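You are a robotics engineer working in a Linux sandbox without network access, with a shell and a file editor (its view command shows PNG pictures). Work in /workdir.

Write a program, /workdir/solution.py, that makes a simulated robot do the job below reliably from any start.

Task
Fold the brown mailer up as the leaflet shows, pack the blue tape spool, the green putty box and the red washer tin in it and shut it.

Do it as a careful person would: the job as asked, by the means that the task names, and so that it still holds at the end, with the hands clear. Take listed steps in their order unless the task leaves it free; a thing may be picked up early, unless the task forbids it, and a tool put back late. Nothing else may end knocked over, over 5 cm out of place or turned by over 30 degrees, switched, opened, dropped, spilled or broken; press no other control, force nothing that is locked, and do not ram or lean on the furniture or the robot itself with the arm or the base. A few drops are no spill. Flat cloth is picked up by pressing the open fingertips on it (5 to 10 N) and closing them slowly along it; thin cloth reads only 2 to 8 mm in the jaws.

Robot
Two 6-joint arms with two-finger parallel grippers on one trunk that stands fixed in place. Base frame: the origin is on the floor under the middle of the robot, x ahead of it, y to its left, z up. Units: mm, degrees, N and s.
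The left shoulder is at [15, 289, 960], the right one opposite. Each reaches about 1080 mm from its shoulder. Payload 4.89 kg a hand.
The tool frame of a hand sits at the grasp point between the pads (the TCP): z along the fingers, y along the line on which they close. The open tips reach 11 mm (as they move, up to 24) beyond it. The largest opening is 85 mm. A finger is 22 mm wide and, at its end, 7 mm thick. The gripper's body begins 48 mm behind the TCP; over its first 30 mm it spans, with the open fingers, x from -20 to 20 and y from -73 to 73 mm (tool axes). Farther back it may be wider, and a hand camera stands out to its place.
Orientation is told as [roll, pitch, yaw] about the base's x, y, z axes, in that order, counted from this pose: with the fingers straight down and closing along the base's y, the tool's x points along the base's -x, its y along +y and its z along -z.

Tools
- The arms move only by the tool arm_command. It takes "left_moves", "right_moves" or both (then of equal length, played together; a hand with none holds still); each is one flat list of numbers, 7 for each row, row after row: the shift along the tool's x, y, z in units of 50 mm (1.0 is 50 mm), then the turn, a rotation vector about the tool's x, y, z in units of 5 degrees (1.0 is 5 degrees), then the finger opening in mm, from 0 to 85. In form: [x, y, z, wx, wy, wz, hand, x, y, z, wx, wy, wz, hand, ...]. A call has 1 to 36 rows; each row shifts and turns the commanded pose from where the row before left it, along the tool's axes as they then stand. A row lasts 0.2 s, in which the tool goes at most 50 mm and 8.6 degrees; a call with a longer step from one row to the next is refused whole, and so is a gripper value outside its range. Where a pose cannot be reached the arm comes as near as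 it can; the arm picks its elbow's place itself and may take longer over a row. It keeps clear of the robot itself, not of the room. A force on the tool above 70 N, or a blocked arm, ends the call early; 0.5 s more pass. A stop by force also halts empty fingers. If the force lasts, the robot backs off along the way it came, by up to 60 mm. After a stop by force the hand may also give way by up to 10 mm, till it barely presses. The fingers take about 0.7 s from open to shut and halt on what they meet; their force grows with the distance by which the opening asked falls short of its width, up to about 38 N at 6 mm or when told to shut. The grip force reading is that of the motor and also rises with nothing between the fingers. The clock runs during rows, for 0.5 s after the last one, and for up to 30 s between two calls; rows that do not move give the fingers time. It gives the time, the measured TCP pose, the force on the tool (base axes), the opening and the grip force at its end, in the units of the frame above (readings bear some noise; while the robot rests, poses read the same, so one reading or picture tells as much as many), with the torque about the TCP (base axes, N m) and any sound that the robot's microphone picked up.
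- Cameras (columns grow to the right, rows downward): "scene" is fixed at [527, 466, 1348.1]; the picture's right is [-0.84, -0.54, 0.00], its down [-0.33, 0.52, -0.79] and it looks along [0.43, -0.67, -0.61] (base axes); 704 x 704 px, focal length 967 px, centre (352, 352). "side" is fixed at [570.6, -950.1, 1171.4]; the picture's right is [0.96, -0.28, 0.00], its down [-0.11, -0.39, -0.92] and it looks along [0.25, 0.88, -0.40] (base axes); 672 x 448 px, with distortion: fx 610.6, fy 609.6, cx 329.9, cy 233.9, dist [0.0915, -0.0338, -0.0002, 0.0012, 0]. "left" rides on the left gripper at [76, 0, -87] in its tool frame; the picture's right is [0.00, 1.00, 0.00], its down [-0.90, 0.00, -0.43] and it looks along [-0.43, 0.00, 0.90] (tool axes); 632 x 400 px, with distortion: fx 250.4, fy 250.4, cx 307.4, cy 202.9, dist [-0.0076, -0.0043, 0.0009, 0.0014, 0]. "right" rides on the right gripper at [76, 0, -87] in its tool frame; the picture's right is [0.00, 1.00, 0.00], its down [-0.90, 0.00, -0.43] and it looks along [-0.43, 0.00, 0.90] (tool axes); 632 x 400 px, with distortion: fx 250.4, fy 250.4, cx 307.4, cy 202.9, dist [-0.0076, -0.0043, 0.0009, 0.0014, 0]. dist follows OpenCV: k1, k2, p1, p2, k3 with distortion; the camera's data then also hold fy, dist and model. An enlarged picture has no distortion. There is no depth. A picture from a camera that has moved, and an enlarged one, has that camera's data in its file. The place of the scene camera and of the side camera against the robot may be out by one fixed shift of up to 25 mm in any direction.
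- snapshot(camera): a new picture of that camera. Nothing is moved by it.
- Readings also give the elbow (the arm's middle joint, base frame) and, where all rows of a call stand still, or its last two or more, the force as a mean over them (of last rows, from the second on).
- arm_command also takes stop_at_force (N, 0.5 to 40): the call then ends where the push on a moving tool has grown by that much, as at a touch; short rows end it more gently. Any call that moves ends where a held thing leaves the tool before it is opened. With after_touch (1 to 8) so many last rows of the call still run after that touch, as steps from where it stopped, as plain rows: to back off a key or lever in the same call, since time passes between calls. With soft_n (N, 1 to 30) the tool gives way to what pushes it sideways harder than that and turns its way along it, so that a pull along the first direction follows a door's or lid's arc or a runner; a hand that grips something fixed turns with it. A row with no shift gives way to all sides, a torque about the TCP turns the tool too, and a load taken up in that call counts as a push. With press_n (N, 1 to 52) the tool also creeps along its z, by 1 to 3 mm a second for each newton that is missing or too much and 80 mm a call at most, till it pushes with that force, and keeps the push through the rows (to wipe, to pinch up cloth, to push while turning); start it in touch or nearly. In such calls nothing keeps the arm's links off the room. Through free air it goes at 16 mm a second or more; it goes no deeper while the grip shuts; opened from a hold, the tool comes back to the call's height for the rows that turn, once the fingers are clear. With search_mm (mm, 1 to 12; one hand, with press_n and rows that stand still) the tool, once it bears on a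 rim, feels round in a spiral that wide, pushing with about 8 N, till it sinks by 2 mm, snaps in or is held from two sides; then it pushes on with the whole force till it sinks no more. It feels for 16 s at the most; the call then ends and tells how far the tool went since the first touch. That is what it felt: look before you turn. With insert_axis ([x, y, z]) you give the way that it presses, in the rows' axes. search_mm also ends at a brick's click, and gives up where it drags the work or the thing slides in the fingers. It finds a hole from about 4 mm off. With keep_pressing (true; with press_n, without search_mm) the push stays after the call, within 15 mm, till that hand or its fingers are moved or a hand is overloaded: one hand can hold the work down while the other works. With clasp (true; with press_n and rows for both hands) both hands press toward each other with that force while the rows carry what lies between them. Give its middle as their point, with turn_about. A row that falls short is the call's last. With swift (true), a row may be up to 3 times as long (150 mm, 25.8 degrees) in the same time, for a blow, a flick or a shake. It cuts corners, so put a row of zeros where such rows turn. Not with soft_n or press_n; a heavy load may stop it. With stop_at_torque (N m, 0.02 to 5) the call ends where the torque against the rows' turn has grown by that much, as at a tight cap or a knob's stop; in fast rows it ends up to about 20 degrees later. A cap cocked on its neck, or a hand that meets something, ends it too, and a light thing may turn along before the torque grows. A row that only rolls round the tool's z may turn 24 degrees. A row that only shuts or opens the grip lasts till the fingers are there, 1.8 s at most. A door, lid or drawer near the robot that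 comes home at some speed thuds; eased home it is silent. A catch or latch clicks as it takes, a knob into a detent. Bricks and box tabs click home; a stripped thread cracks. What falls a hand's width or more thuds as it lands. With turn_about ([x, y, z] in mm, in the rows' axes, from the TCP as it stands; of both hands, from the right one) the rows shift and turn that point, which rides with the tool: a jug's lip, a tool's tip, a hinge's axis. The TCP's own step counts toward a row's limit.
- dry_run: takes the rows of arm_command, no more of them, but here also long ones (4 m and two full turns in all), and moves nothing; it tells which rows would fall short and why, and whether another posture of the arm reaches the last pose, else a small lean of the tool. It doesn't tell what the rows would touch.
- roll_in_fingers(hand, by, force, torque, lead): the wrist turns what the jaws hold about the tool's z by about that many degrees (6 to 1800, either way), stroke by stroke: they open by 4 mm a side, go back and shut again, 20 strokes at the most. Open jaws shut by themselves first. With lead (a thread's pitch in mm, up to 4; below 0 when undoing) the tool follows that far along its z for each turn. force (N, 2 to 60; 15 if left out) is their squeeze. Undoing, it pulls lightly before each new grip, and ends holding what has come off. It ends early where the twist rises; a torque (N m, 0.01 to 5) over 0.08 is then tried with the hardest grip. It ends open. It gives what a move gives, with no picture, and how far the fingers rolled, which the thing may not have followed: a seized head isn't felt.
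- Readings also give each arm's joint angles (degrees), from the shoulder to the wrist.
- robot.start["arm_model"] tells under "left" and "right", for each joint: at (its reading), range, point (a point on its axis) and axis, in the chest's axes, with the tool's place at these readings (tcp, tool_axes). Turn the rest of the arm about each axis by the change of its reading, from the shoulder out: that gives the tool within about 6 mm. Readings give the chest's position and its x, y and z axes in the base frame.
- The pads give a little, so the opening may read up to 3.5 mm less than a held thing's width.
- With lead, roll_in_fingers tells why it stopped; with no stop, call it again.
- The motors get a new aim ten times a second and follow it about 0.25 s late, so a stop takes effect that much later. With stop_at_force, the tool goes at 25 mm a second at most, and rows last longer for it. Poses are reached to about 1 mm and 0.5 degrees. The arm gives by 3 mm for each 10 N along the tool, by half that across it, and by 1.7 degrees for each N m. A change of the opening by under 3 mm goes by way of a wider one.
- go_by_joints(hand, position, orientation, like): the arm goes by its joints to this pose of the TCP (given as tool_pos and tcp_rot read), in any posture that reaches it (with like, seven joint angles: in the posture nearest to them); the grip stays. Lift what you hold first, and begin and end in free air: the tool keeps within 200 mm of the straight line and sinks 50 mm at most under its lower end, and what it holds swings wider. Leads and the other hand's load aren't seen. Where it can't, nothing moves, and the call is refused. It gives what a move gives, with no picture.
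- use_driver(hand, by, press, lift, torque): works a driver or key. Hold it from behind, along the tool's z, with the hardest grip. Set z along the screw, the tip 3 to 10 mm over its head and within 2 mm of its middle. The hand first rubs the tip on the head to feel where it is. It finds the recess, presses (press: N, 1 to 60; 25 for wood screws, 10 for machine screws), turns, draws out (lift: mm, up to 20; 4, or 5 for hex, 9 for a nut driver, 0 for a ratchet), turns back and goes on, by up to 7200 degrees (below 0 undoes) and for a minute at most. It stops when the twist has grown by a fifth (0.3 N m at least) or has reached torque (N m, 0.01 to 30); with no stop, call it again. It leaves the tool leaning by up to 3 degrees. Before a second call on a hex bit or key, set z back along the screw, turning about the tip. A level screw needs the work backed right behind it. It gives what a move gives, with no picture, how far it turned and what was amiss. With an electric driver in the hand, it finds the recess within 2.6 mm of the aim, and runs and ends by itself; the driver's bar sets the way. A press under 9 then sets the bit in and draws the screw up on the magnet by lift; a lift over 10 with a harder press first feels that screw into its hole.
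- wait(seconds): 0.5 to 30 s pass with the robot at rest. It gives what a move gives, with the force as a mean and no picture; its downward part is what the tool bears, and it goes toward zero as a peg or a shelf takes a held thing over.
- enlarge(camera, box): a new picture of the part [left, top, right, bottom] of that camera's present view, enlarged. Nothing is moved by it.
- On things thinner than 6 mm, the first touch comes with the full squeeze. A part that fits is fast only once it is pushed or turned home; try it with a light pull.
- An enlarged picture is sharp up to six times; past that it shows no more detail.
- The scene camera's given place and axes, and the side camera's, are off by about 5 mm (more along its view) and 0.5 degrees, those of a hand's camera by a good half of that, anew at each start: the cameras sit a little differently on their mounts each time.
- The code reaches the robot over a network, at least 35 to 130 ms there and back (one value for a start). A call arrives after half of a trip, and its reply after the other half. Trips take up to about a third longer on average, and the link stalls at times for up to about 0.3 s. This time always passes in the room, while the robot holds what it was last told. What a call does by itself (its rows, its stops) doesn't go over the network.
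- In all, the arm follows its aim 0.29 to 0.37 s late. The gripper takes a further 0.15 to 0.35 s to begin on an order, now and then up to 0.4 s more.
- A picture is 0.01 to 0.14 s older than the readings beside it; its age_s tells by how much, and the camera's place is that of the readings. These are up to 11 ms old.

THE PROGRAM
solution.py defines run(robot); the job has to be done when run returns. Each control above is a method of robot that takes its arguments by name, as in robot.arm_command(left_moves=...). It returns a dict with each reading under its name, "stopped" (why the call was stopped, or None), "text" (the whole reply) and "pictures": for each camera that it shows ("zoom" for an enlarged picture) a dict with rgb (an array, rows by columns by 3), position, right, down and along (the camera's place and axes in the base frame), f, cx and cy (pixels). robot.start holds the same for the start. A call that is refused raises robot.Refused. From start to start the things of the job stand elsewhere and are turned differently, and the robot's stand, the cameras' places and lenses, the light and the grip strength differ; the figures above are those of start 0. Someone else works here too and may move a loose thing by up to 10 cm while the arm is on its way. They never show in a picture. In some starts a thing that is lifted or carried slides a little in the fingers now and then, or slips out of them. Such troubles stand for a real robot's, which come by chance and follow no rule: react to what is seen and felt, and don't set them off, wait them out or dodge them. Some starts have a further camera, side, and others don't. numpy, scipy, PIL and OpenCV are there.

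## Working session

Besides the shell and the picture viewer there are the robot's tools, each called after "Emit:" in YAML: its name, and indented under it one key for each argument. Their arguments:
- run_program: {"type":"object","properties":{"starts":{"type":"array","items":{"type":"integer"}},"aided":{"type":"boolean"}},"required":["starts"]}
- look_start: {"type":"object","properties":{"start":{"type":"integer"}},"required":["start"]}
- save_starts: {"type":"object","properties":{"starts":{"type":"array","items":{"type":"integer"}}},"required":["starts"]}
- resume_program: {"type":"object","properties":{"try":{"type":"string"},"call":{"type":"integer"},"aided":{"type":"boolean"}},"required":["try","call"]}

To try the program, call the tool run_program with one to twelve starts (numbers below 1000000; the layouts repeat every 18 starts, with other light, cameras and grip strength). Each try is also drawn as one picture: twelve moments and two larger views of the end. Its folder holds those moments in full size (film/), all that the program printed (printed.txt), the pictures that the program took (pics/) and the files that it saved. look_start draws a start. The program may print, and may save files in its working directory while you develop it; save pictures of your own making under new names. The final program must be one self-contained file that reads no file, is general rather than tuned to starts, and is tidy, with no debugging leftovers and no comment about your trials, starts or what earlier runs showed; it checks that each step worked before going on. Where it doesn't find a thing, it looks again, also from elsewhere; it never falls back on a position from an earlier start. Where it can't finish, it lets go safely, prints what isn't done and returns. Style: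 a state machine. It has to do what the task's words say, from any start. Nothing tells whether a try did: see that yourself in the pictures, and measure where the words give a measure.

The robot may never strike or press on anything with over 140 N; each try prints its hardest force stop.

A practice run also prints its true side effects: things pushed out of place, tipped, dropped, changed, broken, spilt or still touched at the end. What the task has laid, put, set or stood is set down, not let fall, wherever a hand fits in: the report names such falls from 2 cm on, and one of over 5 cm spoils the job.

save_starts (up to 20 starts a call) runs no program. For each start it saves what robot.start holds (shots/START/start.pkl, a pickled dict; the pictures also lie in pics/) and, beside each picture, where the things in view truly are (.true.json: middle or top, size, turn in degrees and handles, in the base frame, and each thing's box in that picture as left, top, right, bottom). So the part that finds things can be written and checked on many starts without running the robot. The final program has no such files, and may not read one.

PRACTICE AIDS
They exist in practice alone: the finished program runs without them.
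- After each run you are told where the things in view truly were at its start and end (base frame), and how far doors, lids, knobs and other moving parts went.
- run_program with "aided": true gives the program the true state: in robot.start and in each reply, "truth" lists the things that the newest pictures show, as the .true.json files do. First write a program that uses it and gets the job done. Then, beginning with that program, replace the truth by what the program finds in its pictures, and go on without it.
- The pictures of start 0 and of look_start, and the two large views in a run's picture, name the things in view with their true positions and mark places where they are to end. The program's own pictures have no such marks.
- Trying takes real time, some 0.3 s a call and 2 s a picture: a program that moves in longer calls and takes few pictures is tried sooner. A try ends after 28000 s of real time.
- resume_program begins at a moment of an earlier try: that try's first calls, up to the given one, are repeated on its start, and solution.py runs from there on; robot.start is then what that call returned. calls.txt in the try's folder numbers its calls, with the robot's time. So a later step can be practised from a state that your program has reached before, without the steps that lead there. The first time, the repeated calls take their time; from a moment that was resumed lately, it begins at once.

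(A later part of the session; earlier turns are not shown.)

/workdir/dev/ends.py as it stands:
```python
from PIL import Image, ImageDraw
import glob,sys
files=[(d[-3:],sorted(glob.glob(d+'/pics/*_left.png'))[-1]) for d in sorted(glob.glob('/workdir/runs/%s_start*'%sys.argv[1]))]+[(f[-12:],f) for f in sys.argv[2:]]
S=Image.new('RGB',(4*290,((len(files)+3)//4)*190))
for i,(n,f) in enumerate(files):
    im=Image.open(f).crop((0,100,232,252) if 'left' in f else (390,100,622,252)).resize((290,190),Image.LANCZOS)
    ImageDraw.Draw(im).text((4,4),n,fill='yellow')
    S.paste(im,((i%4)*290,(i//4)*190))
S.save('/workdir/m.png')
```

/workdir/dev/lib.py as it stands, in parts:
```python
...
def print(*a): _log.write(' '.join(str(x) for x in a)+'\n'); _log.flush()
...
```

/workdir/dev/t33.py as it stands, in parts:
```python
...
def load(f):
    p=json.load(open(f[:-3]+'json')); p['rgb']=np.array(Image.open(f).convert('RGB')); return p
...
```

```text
truly, at the start (base frame, mm): brown mailer middle [689.0, -134.0, 721.0], turned -107.0 degrees; blue tape spool middle [723.0, 144.0, 728.0], turned -110.0 degrees; brown mailer inside top [692.0, -135.0, 723.0], turned -107.0 degrees; green putty box middle [1037.0, -410.0, 729.0], turned 0.0 degrees; red washer tin middle [880.0, 64.0, 728.0], turned 29.0 degrees; brown mailer right inner wall middle [633.0, -312.0, 721.0], turned to 0.0 degrees (shut 90.0, open 0.0); brown mailer right front ear middle [577.0, -218.0, 721.0], turned to -0.0 degrees (shut 90.0, open 0.0); brown mailer right wall top middle [642.0, -281.0, 721.0], turned to 0.0 degrees (shut 90.0, open 0.0); brown mailer right outer wall middle [652.0, -251.0, 721.0], turned to -0.0 degrees (shut 90.0, open 0.0); brown mailer right back ear middle [732.0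, -267.0, 721.0], turned to 0.0 degrees (shut 90.0, open 0.0); yellow screen middle [737.0, 355.0, 741.0], turned -90.0 degrees; brown mailer front wall middle [610.0, -109.0, 721.0], turned to 0.0 degrees (shut 90.0, open 0.0); yellow screen middle [795.0, 355.0, 741.0], turned -90.0 degrees; brown mailer left inner wall middle [744.0, 44.0, 721.0], turned to 0.0 degrees (shut 90.0, open 0.0); screen board middle [795.0, 355.0, 729.0], turned -90.0 degrees; brown mailer left wall top middle [735.0, 14.0, 721.0], turned to 0.0 degrees (shut 90.0, open 0.0)
truly, at the end (base frame, mm): brown mailer middle [675.0, -165.0, 721.0], turned -89.0 degrees; blue tape spool middle [699.0, -123.0, 731.0], turned -87.0 degrees; brown mailer inside top [679.0, -165.0, 723.0], turned -89.0 degrees; green putty box middle [678.0, -225.0, 732.0], turned 6.0 degrees; red washer tin middle [656.0, -169.0, 731.0], turned 53.0 degrees; brown mailer left wall top middle [674.0, -75.0, 780.0], turned to 85.7 degrees (shut 90.0, open 0.0); brown mailer right wall top middle [676.0, -255.0, 780.0], turned to 83.1 degrees (shut 90.0, open 0.0); brown mailer left outer wall middle [674.0, -71.0, 751.0], turned to 89.5 degrees (shut 90.0, open 0.0); brown mailer left lid wing middle [675.0, -83.0, 756.0], turned to 90.9 degrees (shut 90.0, open 0.0); brown mailer left front ear middle [640.0, -75.0, 752.0], turned to 89.4 degrees (shut 90.0, open 0.0); brown mailer left inner wall middle [674.0, -78.0, 752.0], turned to 93.6 degrees (shut 90.0, open 0.0); brown mailer right outer wall middle [676.0, -258.0, 751.0], turned to 89.5 degrees (shut 90.0, open 0.0); brown mailer right lid wing middle [676.0, -247.0, 756.0], turned to 90.0 degrees (shut 90.0, open 0.0); brown mailer left back ear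 middle [704.0, -74.0, 749.0], turned to 89.5 degrees (shut 90.0, open 0.0); brown mailer right front ear middle [642.0, -255.0, 752.0], turned to 89.4 degrees (shut 90.0, open 0.0); brown mailer right inner wall middle [676.0, -251.0, 752.0], turned to 96.2 degrees (shut 90.0, open 0.0)
truly, parts that move: brown mailer right inner wall turns from 90 (shut) to 0 (open) degrees: 0 at the start, 0 to 109.2 on the way, 96.2 at the end; brown mailer right front ear turns from 90 (shut) to 0 (open) degrees: -0 at the start, -0 to 150 on the way, 89.4 at the end; brown mailer right wall top turns from 90 (shut) to 0 (open) degrees: 0 at the start, -0.2 to 90.2 on the way, 83.1 at the end; brown mailer right outer wall turns from 90 (shut) to 0 (open) degrees: -0 at the start, -0 to 90.4 on the way, 89.5 at the end; brown mailer right back ear turns from 90 (shut) to 0 (open) degrees: 0 at the start, -32.9 to 152 on the way, 89.5 at the end; brown mailer front wall turns from 90 (shut) to 0 (open) degrees: 0 at the start, -0.1 to 89.4 on the way, 83.6 at the end; brown mailer left inner wall turns from 90 (shut) to 0 (open) degrees: 0 at the start, 0 to 99.6 on the way, 93.6 at the end; brown mailer left wall top turns from 90 (shut) to 0 (open) degrees: 0 at the start, -0.1 to 99.4 on the way, 85.7 at the end
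shut: the lid does not stay shut
The mailer is folded, packed and shut.

start 517: the program ran to its end; ended at 778 s after 432 calls; force stops 0; side effects: none; picture: runs/071_start517/film.png
truly, at the start (base frame, mm): brown mailer middle [778.0, -160.0, 721.0], turned -119.0 degrees; blue tape spool middle [762.0, 104.0, 728.0], turned 10.0 degrees; brown mailer inside top [782.0, -162.0, 723.0], turned -119.0 degrees; green putty box middle [1044.0, -368.0, 729.0], turned -34.0 degrees; red washer tin middle [981.0, 3.0, 728.0], turned -18.0 degrees; brown mailer right inner wall middle [688.0, -323.0, 721.0], turned to 0.0 degrees (shut 90.0, open 0.0); brown mailer right wall top middle [703.0, -295.0, 721.0], turned to 0.0 degrees (shut 90.0, open 0.0); brown mailer right outer wall middle [719.0, -267.0, 721.0], turned to -0.0 degrees (shut 90.0, open 0.0); brown mailer right front ear middle [652.0, -219.0, 721.0], turned to -0.0 degrees (shut 90.0, open 0.0); brown mailer right back ear middle [795.0, -298.0, 721.0], turned to 0.0 degrees (shut 90.0, open 0.0); brown mailer left front ear middle [762.0, -21.0, 721.0], turned to -0.0 degrees (shut 90.0, open 0.0); brown mailer front wall middle [706.0, -119.0, 721.0], turned to 0.0 degrees (shut 90.0, open 0.0); brown mailer right lid wing middle [873.0, -330.0, 721.0], turned to 0.0 degrees (shut 90.0, open 0.0); brown mailer back wall middle [851.0, -200.0, 721.0], turned to -0.0 degrees (shut 90.0, open 0.0); brown mailer lid middle [922.0, -239.0, 721.0], turned to -0.0 degrees (shut 90.0, open 0.0); brown mailer left outer wall middle [838.0, -52.0, 721.0], turned to -0.0 degrees (shut 90.0, open 0.0)
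truly, at the end (base frame, mm): brown mailer middle [689.0, -173.0, 721.0], turned -90.0 degrees; blue tape spool middle [710.0, -129.0, 731.0], turned 37.0 degrees; brown mailer inside top [693.0, -173.0, 723.0], turned -90.0 degrees; green putty box middle [691.0, -231.0, 732.0], turned 0.0 degrees; red washer tin middle [669.0, -180.0, 731.0], turned 9.0 degrees; brown mailer right wall top middle [689.0, -263.0, 780.0], turned to 81.5 degrees (shut 90.0, open 0.0); brown mailer left wall top middle [689.0, -82.0, 780.0], turned to 81.9 degrees (shut 90.0, open 0.0); brown mailer right outer wall middle [689.0, -266.0, 751.0], turned to 89.6 degrees (shut 90.0, open 0.0); brown mailer left outer wall middle [689.0, -79.0, 751.0], turned to 89.6 degrees (shut 90.0, open 0.0); brown mailer right lid wing middle [690.0, -255.0, 756.0], turned to 89.0 degrees (shut 90.0, open 0.0); brown mailer right front ear middle [656.0, -263.0, 752.0], turned to 89.8 degrees (shut 90.0, open 0.0); brown mailer right inner wall middle [689.0, -259.0, 752.0], turned to 97.7 degrees (shut 90.0, open 0.0); brown mailer left lid wing middle [690.0, -92.0, 756.0], turned to 93.8 degrees (shut 90.0, open 0.0); brown mailer left front ear middle [655.0, -83.0, 752.0], turned to 89.8 degrees (shut 90.0, open 0.0); brown mailer left inner wall middle [689.0, -86.0, 752.0], turned to 97.3 degrees (shut 90.0, open 0.0); brown mailer right back ear middle [719.0, -263.0, 749.0], turned to 89.5 degrees (shut 90.0, open 0.0)
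truly, parts that move: brown mailer right inner wall turns from 90 (shut) to 0 (open) degrees: 0 at the start, 0 to 110.2 on the way, 97.7 at the end; brown mailer right wall top turns from 90 (shut) to 0 (open) degrees: 0 at the start, -0.2 to 89.4 on the way, 81.5 at the end; brown mailer right outer wall turns from 90 (shut) to 0 (open) degrees: -0 at the start, -0 to 90.4 on the way, 89.6 at the end; brown mailer right front ear turns from 90 (shut) to 0 (open) degrees: -0 at the start, -0 to 155 on the way, 89.8 at the end; brown mailer right back ear turns from 90 (shut) to 0 (open) degrees: 0 at the start, -36.9 to 149.7 on the way, 89.5 at the end; brown mailer left front ear turns from 90 (shut) to 0 (open) degrees: -0 at the start, -0 to 152.4 on the way, 89.8 at the end; brown mailer front wall turns from 90 (shut) to 0 (open) degrees: 0 at the start, -0.7 to 89.4 on the way, 82.8 at the end; brown mailer right lid wing turns from 90 (shut) to 0 (open) degrees: 0 at the start, 0 to 145.4 on the way, 89 at the end
The mailer is folded, packed and shut.

start 520: the program ran to its end; ended at 671 s after 359 calls; force stops 0; side effects: none; picture: runs/071_start520/film.png
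truly, at the start (base frame, mm): brown mailer middle [755.0, -101.0, 721.0], turned -92.0 degrees; blue tape spool middle [899.0, 216.0, 728.0], turned -74.0 degrees; brown mailer inside top [759.0, -101.0, 723.0], turned -92.0 degrees; green putty box middle [960.0, -400.0, 729.0], turned 77.0 degrees; red washer tin middle [1042.0, 50.0, 728.0], turned -102.0 degrees; brown mailer left front ear middle [677.0, 15.0, 721.0], turned to -0.0 degrees (shut 90.0, open 0.0); brown mailer left inner wall middle [761.0, 86.0, 721.0], turned to 0.0 degrees (shut 90.0, open 0.0); brown mailer left wall top middle [760.0, 54.0, 721.0], turned to 0.0 degrees (shut 90.0, open 0.0); brown mailer left outer wall middle [759.0, 22.0, 721.0], turned to -0.0 degrees (shut 90.0, open 0.0); brown mailer left back ear middle [840.0, 11.0, 721.0], turned to 0.0 degrees (shut 90.0, open 0.0); brown mailer front wall middle [672.0, -98.0, 721.0], turned to -0.0 degrees (shut 90.0, open 0.0); brown mailer right front ear middle [670.0, -212.0, 721.0], turned to -0.0 degrees (shut 90.0, open 0.0); brown mailer right inner wall middle [750.0, -287.0, 721.0], turned to 0.0 degrees (shut 90.0, open 0.0); brown mailer right wall top middle [751.0, -255.0, 721.0], turned to 0.0 degrees (shut 90.0, open 0.0); brown mailer right outer wall middle [752.0, -223.0, 721.0], turned to -0.0 degrees (shut 90.0, open 0.0); yellow screen middle [837.0, 355.0, 741.0], turned -90.0 degrees
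truly, at the end (base frame, mm): brown mailer middle [733.0, -161.0, 721.0], turned -89.0 degrees; blue tape spool middle [759.0, -119.0, 731.0], turned -66.0 degrees; brown mailer inside top [737.0, -161.0, 723.0], turned -89.0 degrees; green putty box middle [738.0, -218.0, 732.0], turned 3.0 degrees; red washer tin middle [716.0, -163.0, 731.0], turned -80.0 degrees; brown mailer right wall top middle [734.0, -252.0, 780.0], turned to 81.4 degrees (shut 90.0, open 0.0); brown mailer left wall top middle [732.0, -71.0, 780.0], turned to 85.8 degrees (shut 90.0, open 0.0); brown mailer right outer wall middle [734.0, -255.0, 751.0], turned to 89.6 degrees (shut 90.0, open 0.0); brown mailer left outer wall middle [732.0, -68.0, 751.0], turned to 89.5 degrees (shut 90.0, open 0.0); brown mailer right lid wing middle [735.0, -243.0, 756.0], turned to 89.5 degrees (shut 90.0, open 0.0); brown mailer left lid wing middle [733.0, -79.0, 756.0], turned to 89.4 degrees (shut 90.0, open 0.0); brown mailer right front ear middle [701.0, -252.0, 752.0], turned to 89.4 degrees (shut 90.0, open 0.0); brown mailer left front ear middle [698.0, -72.0, 752.0], turned to 89.8 degrees (shut 90.0, open 0.0); brown mailer right inner wall middle [734.0, -248.0, 752.0], turned to 97.9 degrees (shut 90.0, open 0.0); brown mailer left inner wall middle [732.0, -75.0, 752.0], turned to 93.4 degrees (shut 90.0, open 0.0); brown mailer right back ear middle [764.0, -251.0, 749.0], turned to 89.5 degrees (shut 90.0, open 0.0)
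truly, parts that move: brown mailer left front ear turns from 90 (shut) to 0 (open) degrees: -0 at the start, -0 to 146 on the way, 89.8 at the end; brown mailer left inner wall turns from 90 (shut) to 0 (open) degrees: 0 at the start, 0 to 104.3 on the way, 93.4 at the end; brown mailer left wall top turns from 90 (shut) to 0 (open) degrees: 0 at the start, 0 to 99.2 on the way, 85.8 at the end; brown mailer left outer wall turns from 90 (shut) to 0 (open) degrees: -0 at the start, -0 to 90.4 on the way, 89.5 at the end; brown mailer left back ear turns from 90 (shut) to 0 (open) degrees: 0 at the start, -22.5 to 153 on the way, 89.5 at the end; brown mailer front wall turns from 90 (shut) to 0 (open) degrees: -0 at the start, -0.5 to 89.3 on the way, 83.1 at the end; brown mailer right front ear turns from 90 (shut) to 0 (open) degrees: -0 at the start, -0 to 155.1 on the way, 89.4 at the end; brown mailer right inner wall turns from 90 (shut) to 0 (open) degrees: 0 at the start, 0 to 103.7 on the way, 97.9 at the end
The mailer is folded, packed and shut.

start 521: the program ran to its end; ended at 652 s after 335 calls; force stops 0; side effects: none; picture: runs/071_start521/film.png
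truly, at the start (base frame, mm): brown mailer middle [692.0, -206.0, 721.0], turned -107.0 degrees; blue tape spool middle [915.0, -11.0, 728.0], turned 25.0 degrees; brown mailer inside top [696.0, -207.0, 723.0], turned -107.0 degrees; green putty box middle [893.0, -397.0, 729.0], turned 154.0 degrees; red washer tin middle [794.0, 152.0, 728.0], turned -27.0 degrees; brown mailer right front ear middle [580.0, -289.0, 721.0], turned to -0.0 degrees (shut 90.0, open 0.0); brown mailer right wall top middle [646.0, -353.0, 721.0], turned to 0.0 degrees (shut 90.0, open 0.0); brown mailer right outer wall middle [655.0, -322.0, 721.0], turned to -0.0 degrees (shut 90.0, open 0.0); brown mailer right inner wall middle [636.0, -384.0, 721.0], turned to 0.0 degrees (shut 90.0, open 0.0); brown mailer front wall middle [613.0, -181.0, 721.0], turned to 0.0 degrees (shut 90.0, open 0.0); brown mailer right back ear middle [736.0, -338.0, 721.0], turned to 0.0 degrees (shut 90.0, open 0.0); brown mailer back wall middle [771.0, -230.0, 721.0], turned to -0.0 degrees (shut 90.0, open 0.0); brown mailer left front ear middle [648.0, -73.0, 721.0], turned to -0.0 degrees (shut 90.0, open 0.0); brown mailer right lid wing middle [819.0, -353.0, 721.0], turned to 0.0 degrees (shut 90.0, open 0.0); brown mailer left outer wall middle [729.0, -89.0, 721.0], turned to -0.0 degrees (shut 90.0, open 0.0); brown mailer left inner wall middle [748.0, -27.0, 721.0], turned to 0.0 degrees (shut 90.0, open 0.0)
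truly, at the end (base frame, mm): brown mailer middle [676.0, -164.0, 721.0], turned -91.0 degrees; blue tape spool middle [700.0, -121.0, 731.0], turned 53.0 degrees; brown mailer inside top [680.0, -164.0, 723.0], turned -91.0 degrees; green putty box middle [677.0, -221.0, 732.0], turned -173.0 degrees; red washer tin middle [659.0, -166.0, 731.0], turned -8.0 degrees; brown mailer right wall top middle [674.0, -254.0, 780.0], turned to 86.4 degrees (shut 90.0, open 0.0); brown mailer left wall top middle [677.0, -73.0, 780.0], turned to 86.2 degrees (shut 90.0, open 0.0); brown mailer right outer wall middle [674.0, -257.0, 751.0], turned to 89.5 degrees (shut 90.0, open 0.0); brown mailer left outer wall middle [677.0, -70.0, 751.0], turned to 89.5 degrees (shut 90.0, open 0.0); brown mailer right lid wing middle [675.0, -245.0, 756.0], turned to 92.3 degrees (shut 90.0, open 0.0); brown mailer right front ear middle [640.0, -253.0, 752.0], turned to 89.6 degrees (shut 90.0, open 0.0); brown mailer right inner wall middle [674.0, -250.0, 751.0], turned to 92.9 degrees (shut 90.0, open 0.0); brown mailer left lid wing middle [678.0, -82.0, 756.0], turned to 90.7 degrees (shut 90.0, open 0.0); brown mailer left front ear middle [644.0, -73.0, 752.0], turned to 89.4 degrees (shut 90.0, open 0.0); brown mailer left inner wall middle [677.0, -77.0, 751.0], turned to 93.1 degrees (shut 90.0, open 0.0); brown mailer right back ear middle [704.0, -254.0, 749.0], turned to 89.5 degrees (shut 90.0, open 0.0)
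truly, parts that move: brown mailer right front ear turns from 90 (shut) to 0 (open) degrees: -0 at the start, -0 to 148.4 on the way, 89.6 at the end; brown mailer right wall top turns from 90 (shut) to 0 (open) degrees: 0 at the start, -0.2 to 91.1 on the way, 86.4 at the end; brown mailer right outer wall turns from 90 (shut) to 0 (open) degrees: -0 at the start, -0 to 90.4 on the way, 89.5 at the end; brown mailer right inner wall turns from 90 (shut) to 0 (open) degrees: 0 at the start, 0 to 110.2 on the way, 92.9 at the end; brown mailer front wall turns from 90 (shut) to 0 (open) degrees: 0 at the start, -0.3 to 89 on the way, 83.4 at the end; brown mailer right back ear turns from 90 (shut) to 0 (open) degrees: 0 at the start, -37.1 to 150 on the way, 89.5 at the end; brown mailer back wall turns from 90 (shut) to 0 (open) degrees: -0 at the start, -0.7 to 151.2 on the way, 91.3 at the end; brown mailer left front ear turns from 90 (shut) to 0 (open) degrees: -0 at the start, -0 to 148.5 on the way, 89.4 at the end
The mailer is folded, packed and shut.
```

```bash
cd /workdir; python3 dev/ends.py 071; cp m.png ends.png; python3 - <<'E'
import glob
from PIL import Image
fs=sorted(glob.glob('/workdir/runs/071_start516/pics/*.png'))[-9:]
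M=Image.new('RGB',(1260,840))
for k,f in enumerate(fs):
    i=Image.open(f).convert('RGB'); box=(0,100,300,300) if 'left' in f else (320,100,620,300)
    if k==2: box=(160,80,460,280)
    M.paste(i.crop(box).resize((420,280),Image.LANCZOS),(k%3*420,k//3*280)); print(f.split('/')[-1],end=' ')
M.save('/workdir/m.png')
E
```

```text
324_left.png 325_right.png 327_right.png 361_left.png 362_right.png 364_left.png 365_right.png 386_left.png 387_right.png 
```

View /workdir/ends.png

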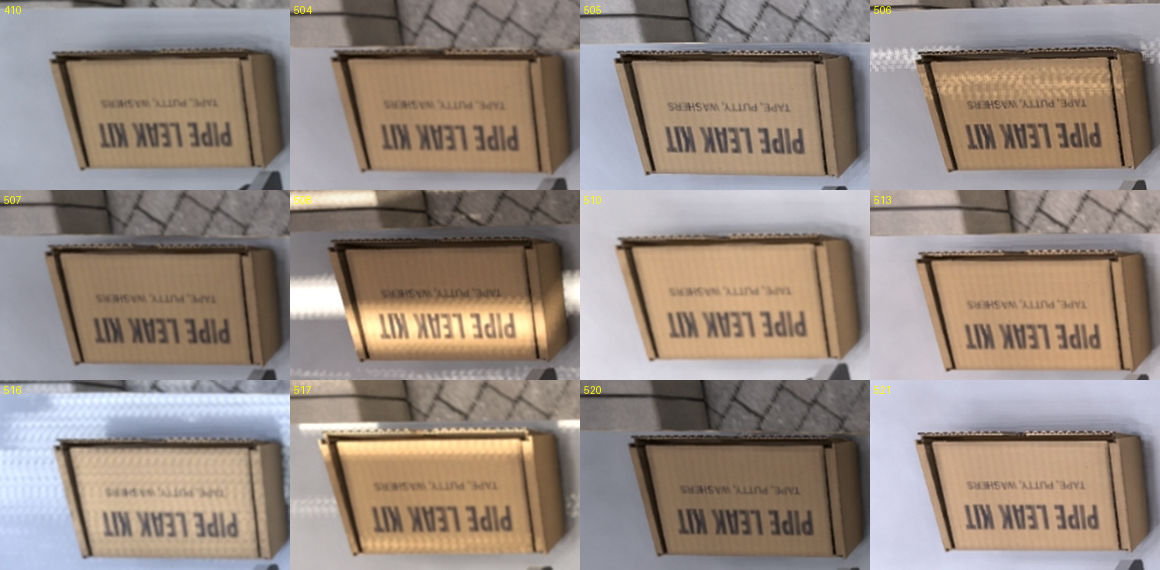

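View /workdir/m.png

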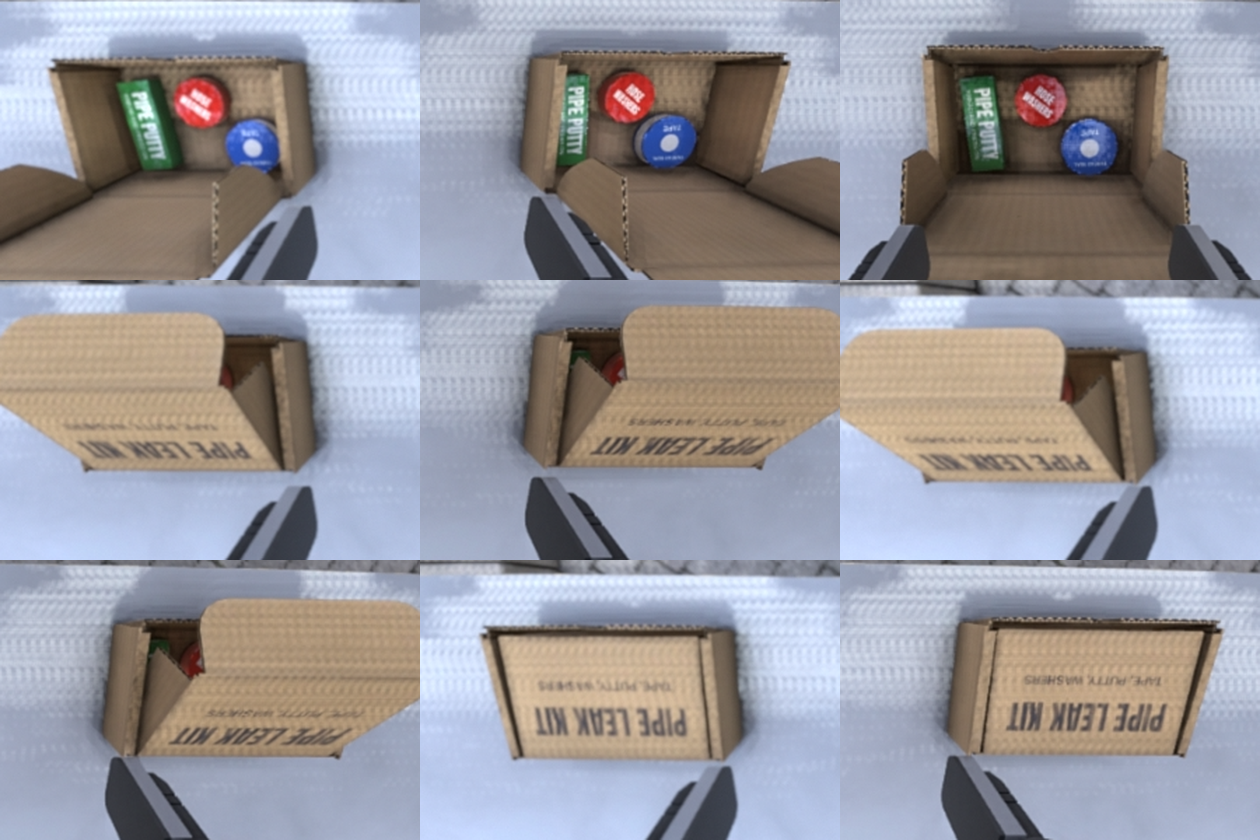

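```bash
cd /workdir; python3 - <<'E'
import glob,json,numpy as np
for d in sorted(glob.glob('runs/071_start*')):
    out=[]
    for f in sorted(glob.glob(d+'/pics/*t.json')):
        p=json.load(open(f)); c=np.array(p['position']); a=np.array(p['along'])
        if c[2]<930:
            g=c+a*(730-c[2])/a[2]; out.append('%s%s(%d,%d)'%(f.split('/')[-1][:3],f.split('_')[-1][0],*g[:2]))
    print(d[-3:],*out)
E
cmp solution.py runs/071_start521/solution.py && echo same; grep -nE "open\(|pickle|truth|import |#" solution.py; python3 - <<'E'
import ast,re
s=open('/workdir/solution.py').read(); t=ast.parse(s)
names=[n.name for n in ast.walk(t) if isinstance(n,(ast.FunctionDef,ast.ClassDef))]+[x.id for n in t.body if isinstance(n,ast.Assign) for tg in n.targets for x in ast.walk(tg) if isinstance(x,ast.Name)]
print('unused:',[n for n in names if len(re.findall(r'\b'+n+r'\b',s))<2])
E
```

```text
410 249l(770,158) 291r(831,-427) 332l(926,40) 353l(694,56)
504 195l(918,25) 237r(874,-464) 294l(1076,15) 306l(851,105)
505 203l(1022,-41) 215l(927,4) 257r(945,-472) 299l(873,112)
506 212l(875,127) 254r(911,-449) 296l(864,-55)
507 195l(934,37) 237r(969,-466) 322r(1002,-97)
508 196l(987,133) 238r(936,-290) 249r(891,-315) 261r(861,-379) 272r(823,-378) 284r(784,-383) 305r(718,-385) 346l(813,151)
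510 183l(870,157) 225r(816,-444) 266l(952,6)
513 213l(997,179) 255r(883,-361) 296l(932,3)
516 190l(725,144) 232r(1042,-409) 274l(881,64)
517 219l(758,104) 262r(1072,-370) 273r(942,-374) 285r(904,-372) 296r(870,-388) 308r(829,-389) 319r(789,-390) 331r(725,-393) 383l(1010,-9) 394l(839,70)
520 183l(894,216) 225r(958,-396) 238r(1079,-388) 250r(918,-396) 307l(1089,32) 319l(863,117)
521 210l(913,-11) 252r(897,-397) 293l(794,149)
same
6:import re
7:from collections import Counter, namedtuple
9:import cv2
10:import numpy as np
11:from scipy.ndimage import map_coordinates
12:from scipy.optimize import brentq, least_squares
13:from scipy.spatial.transform import Rotation
23:# ---------------------------------------------------------------- geometry
108:# ---------------------------------------------------------------- the mailer's shape
183:# ---------------------------------------------------------------- vision
410:# ---------------------------------------------------------------- the arms
511:# ---------------------------------------------------------------- hand poses in the mailer's frame
668:# ---------------------------------------------------------------- ways to and from a thing, in the base frame
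731:# ---------------------------------------------------------------- the job
766:    # ---- moving and looking
893:    # ---- finding the blank and bringing it to the table's edge
983:    # ---- folding
1095:    def wall_lies_open(self, side):
1112:            if self.wall_lies_open(side):
1151:    # ---- packing
1421:    # ---- shutting
unused: ['run', '__mul__']
```

```bash
cd /workdir; cmp solution.py dev/final_071.py && echo identical; wc -l solution.py; python3 -c "import ast;ast.parse(open('solution.py').read());print('ok')"; grep -nE "open\(|pickle|truth|imwrite|\.save\(" solution.py | head
```

```text
identical
1513 solution.py
ok
1095:    def wall_lies_open(self, side):
1112:            if self.wall_lies_open(side):
```

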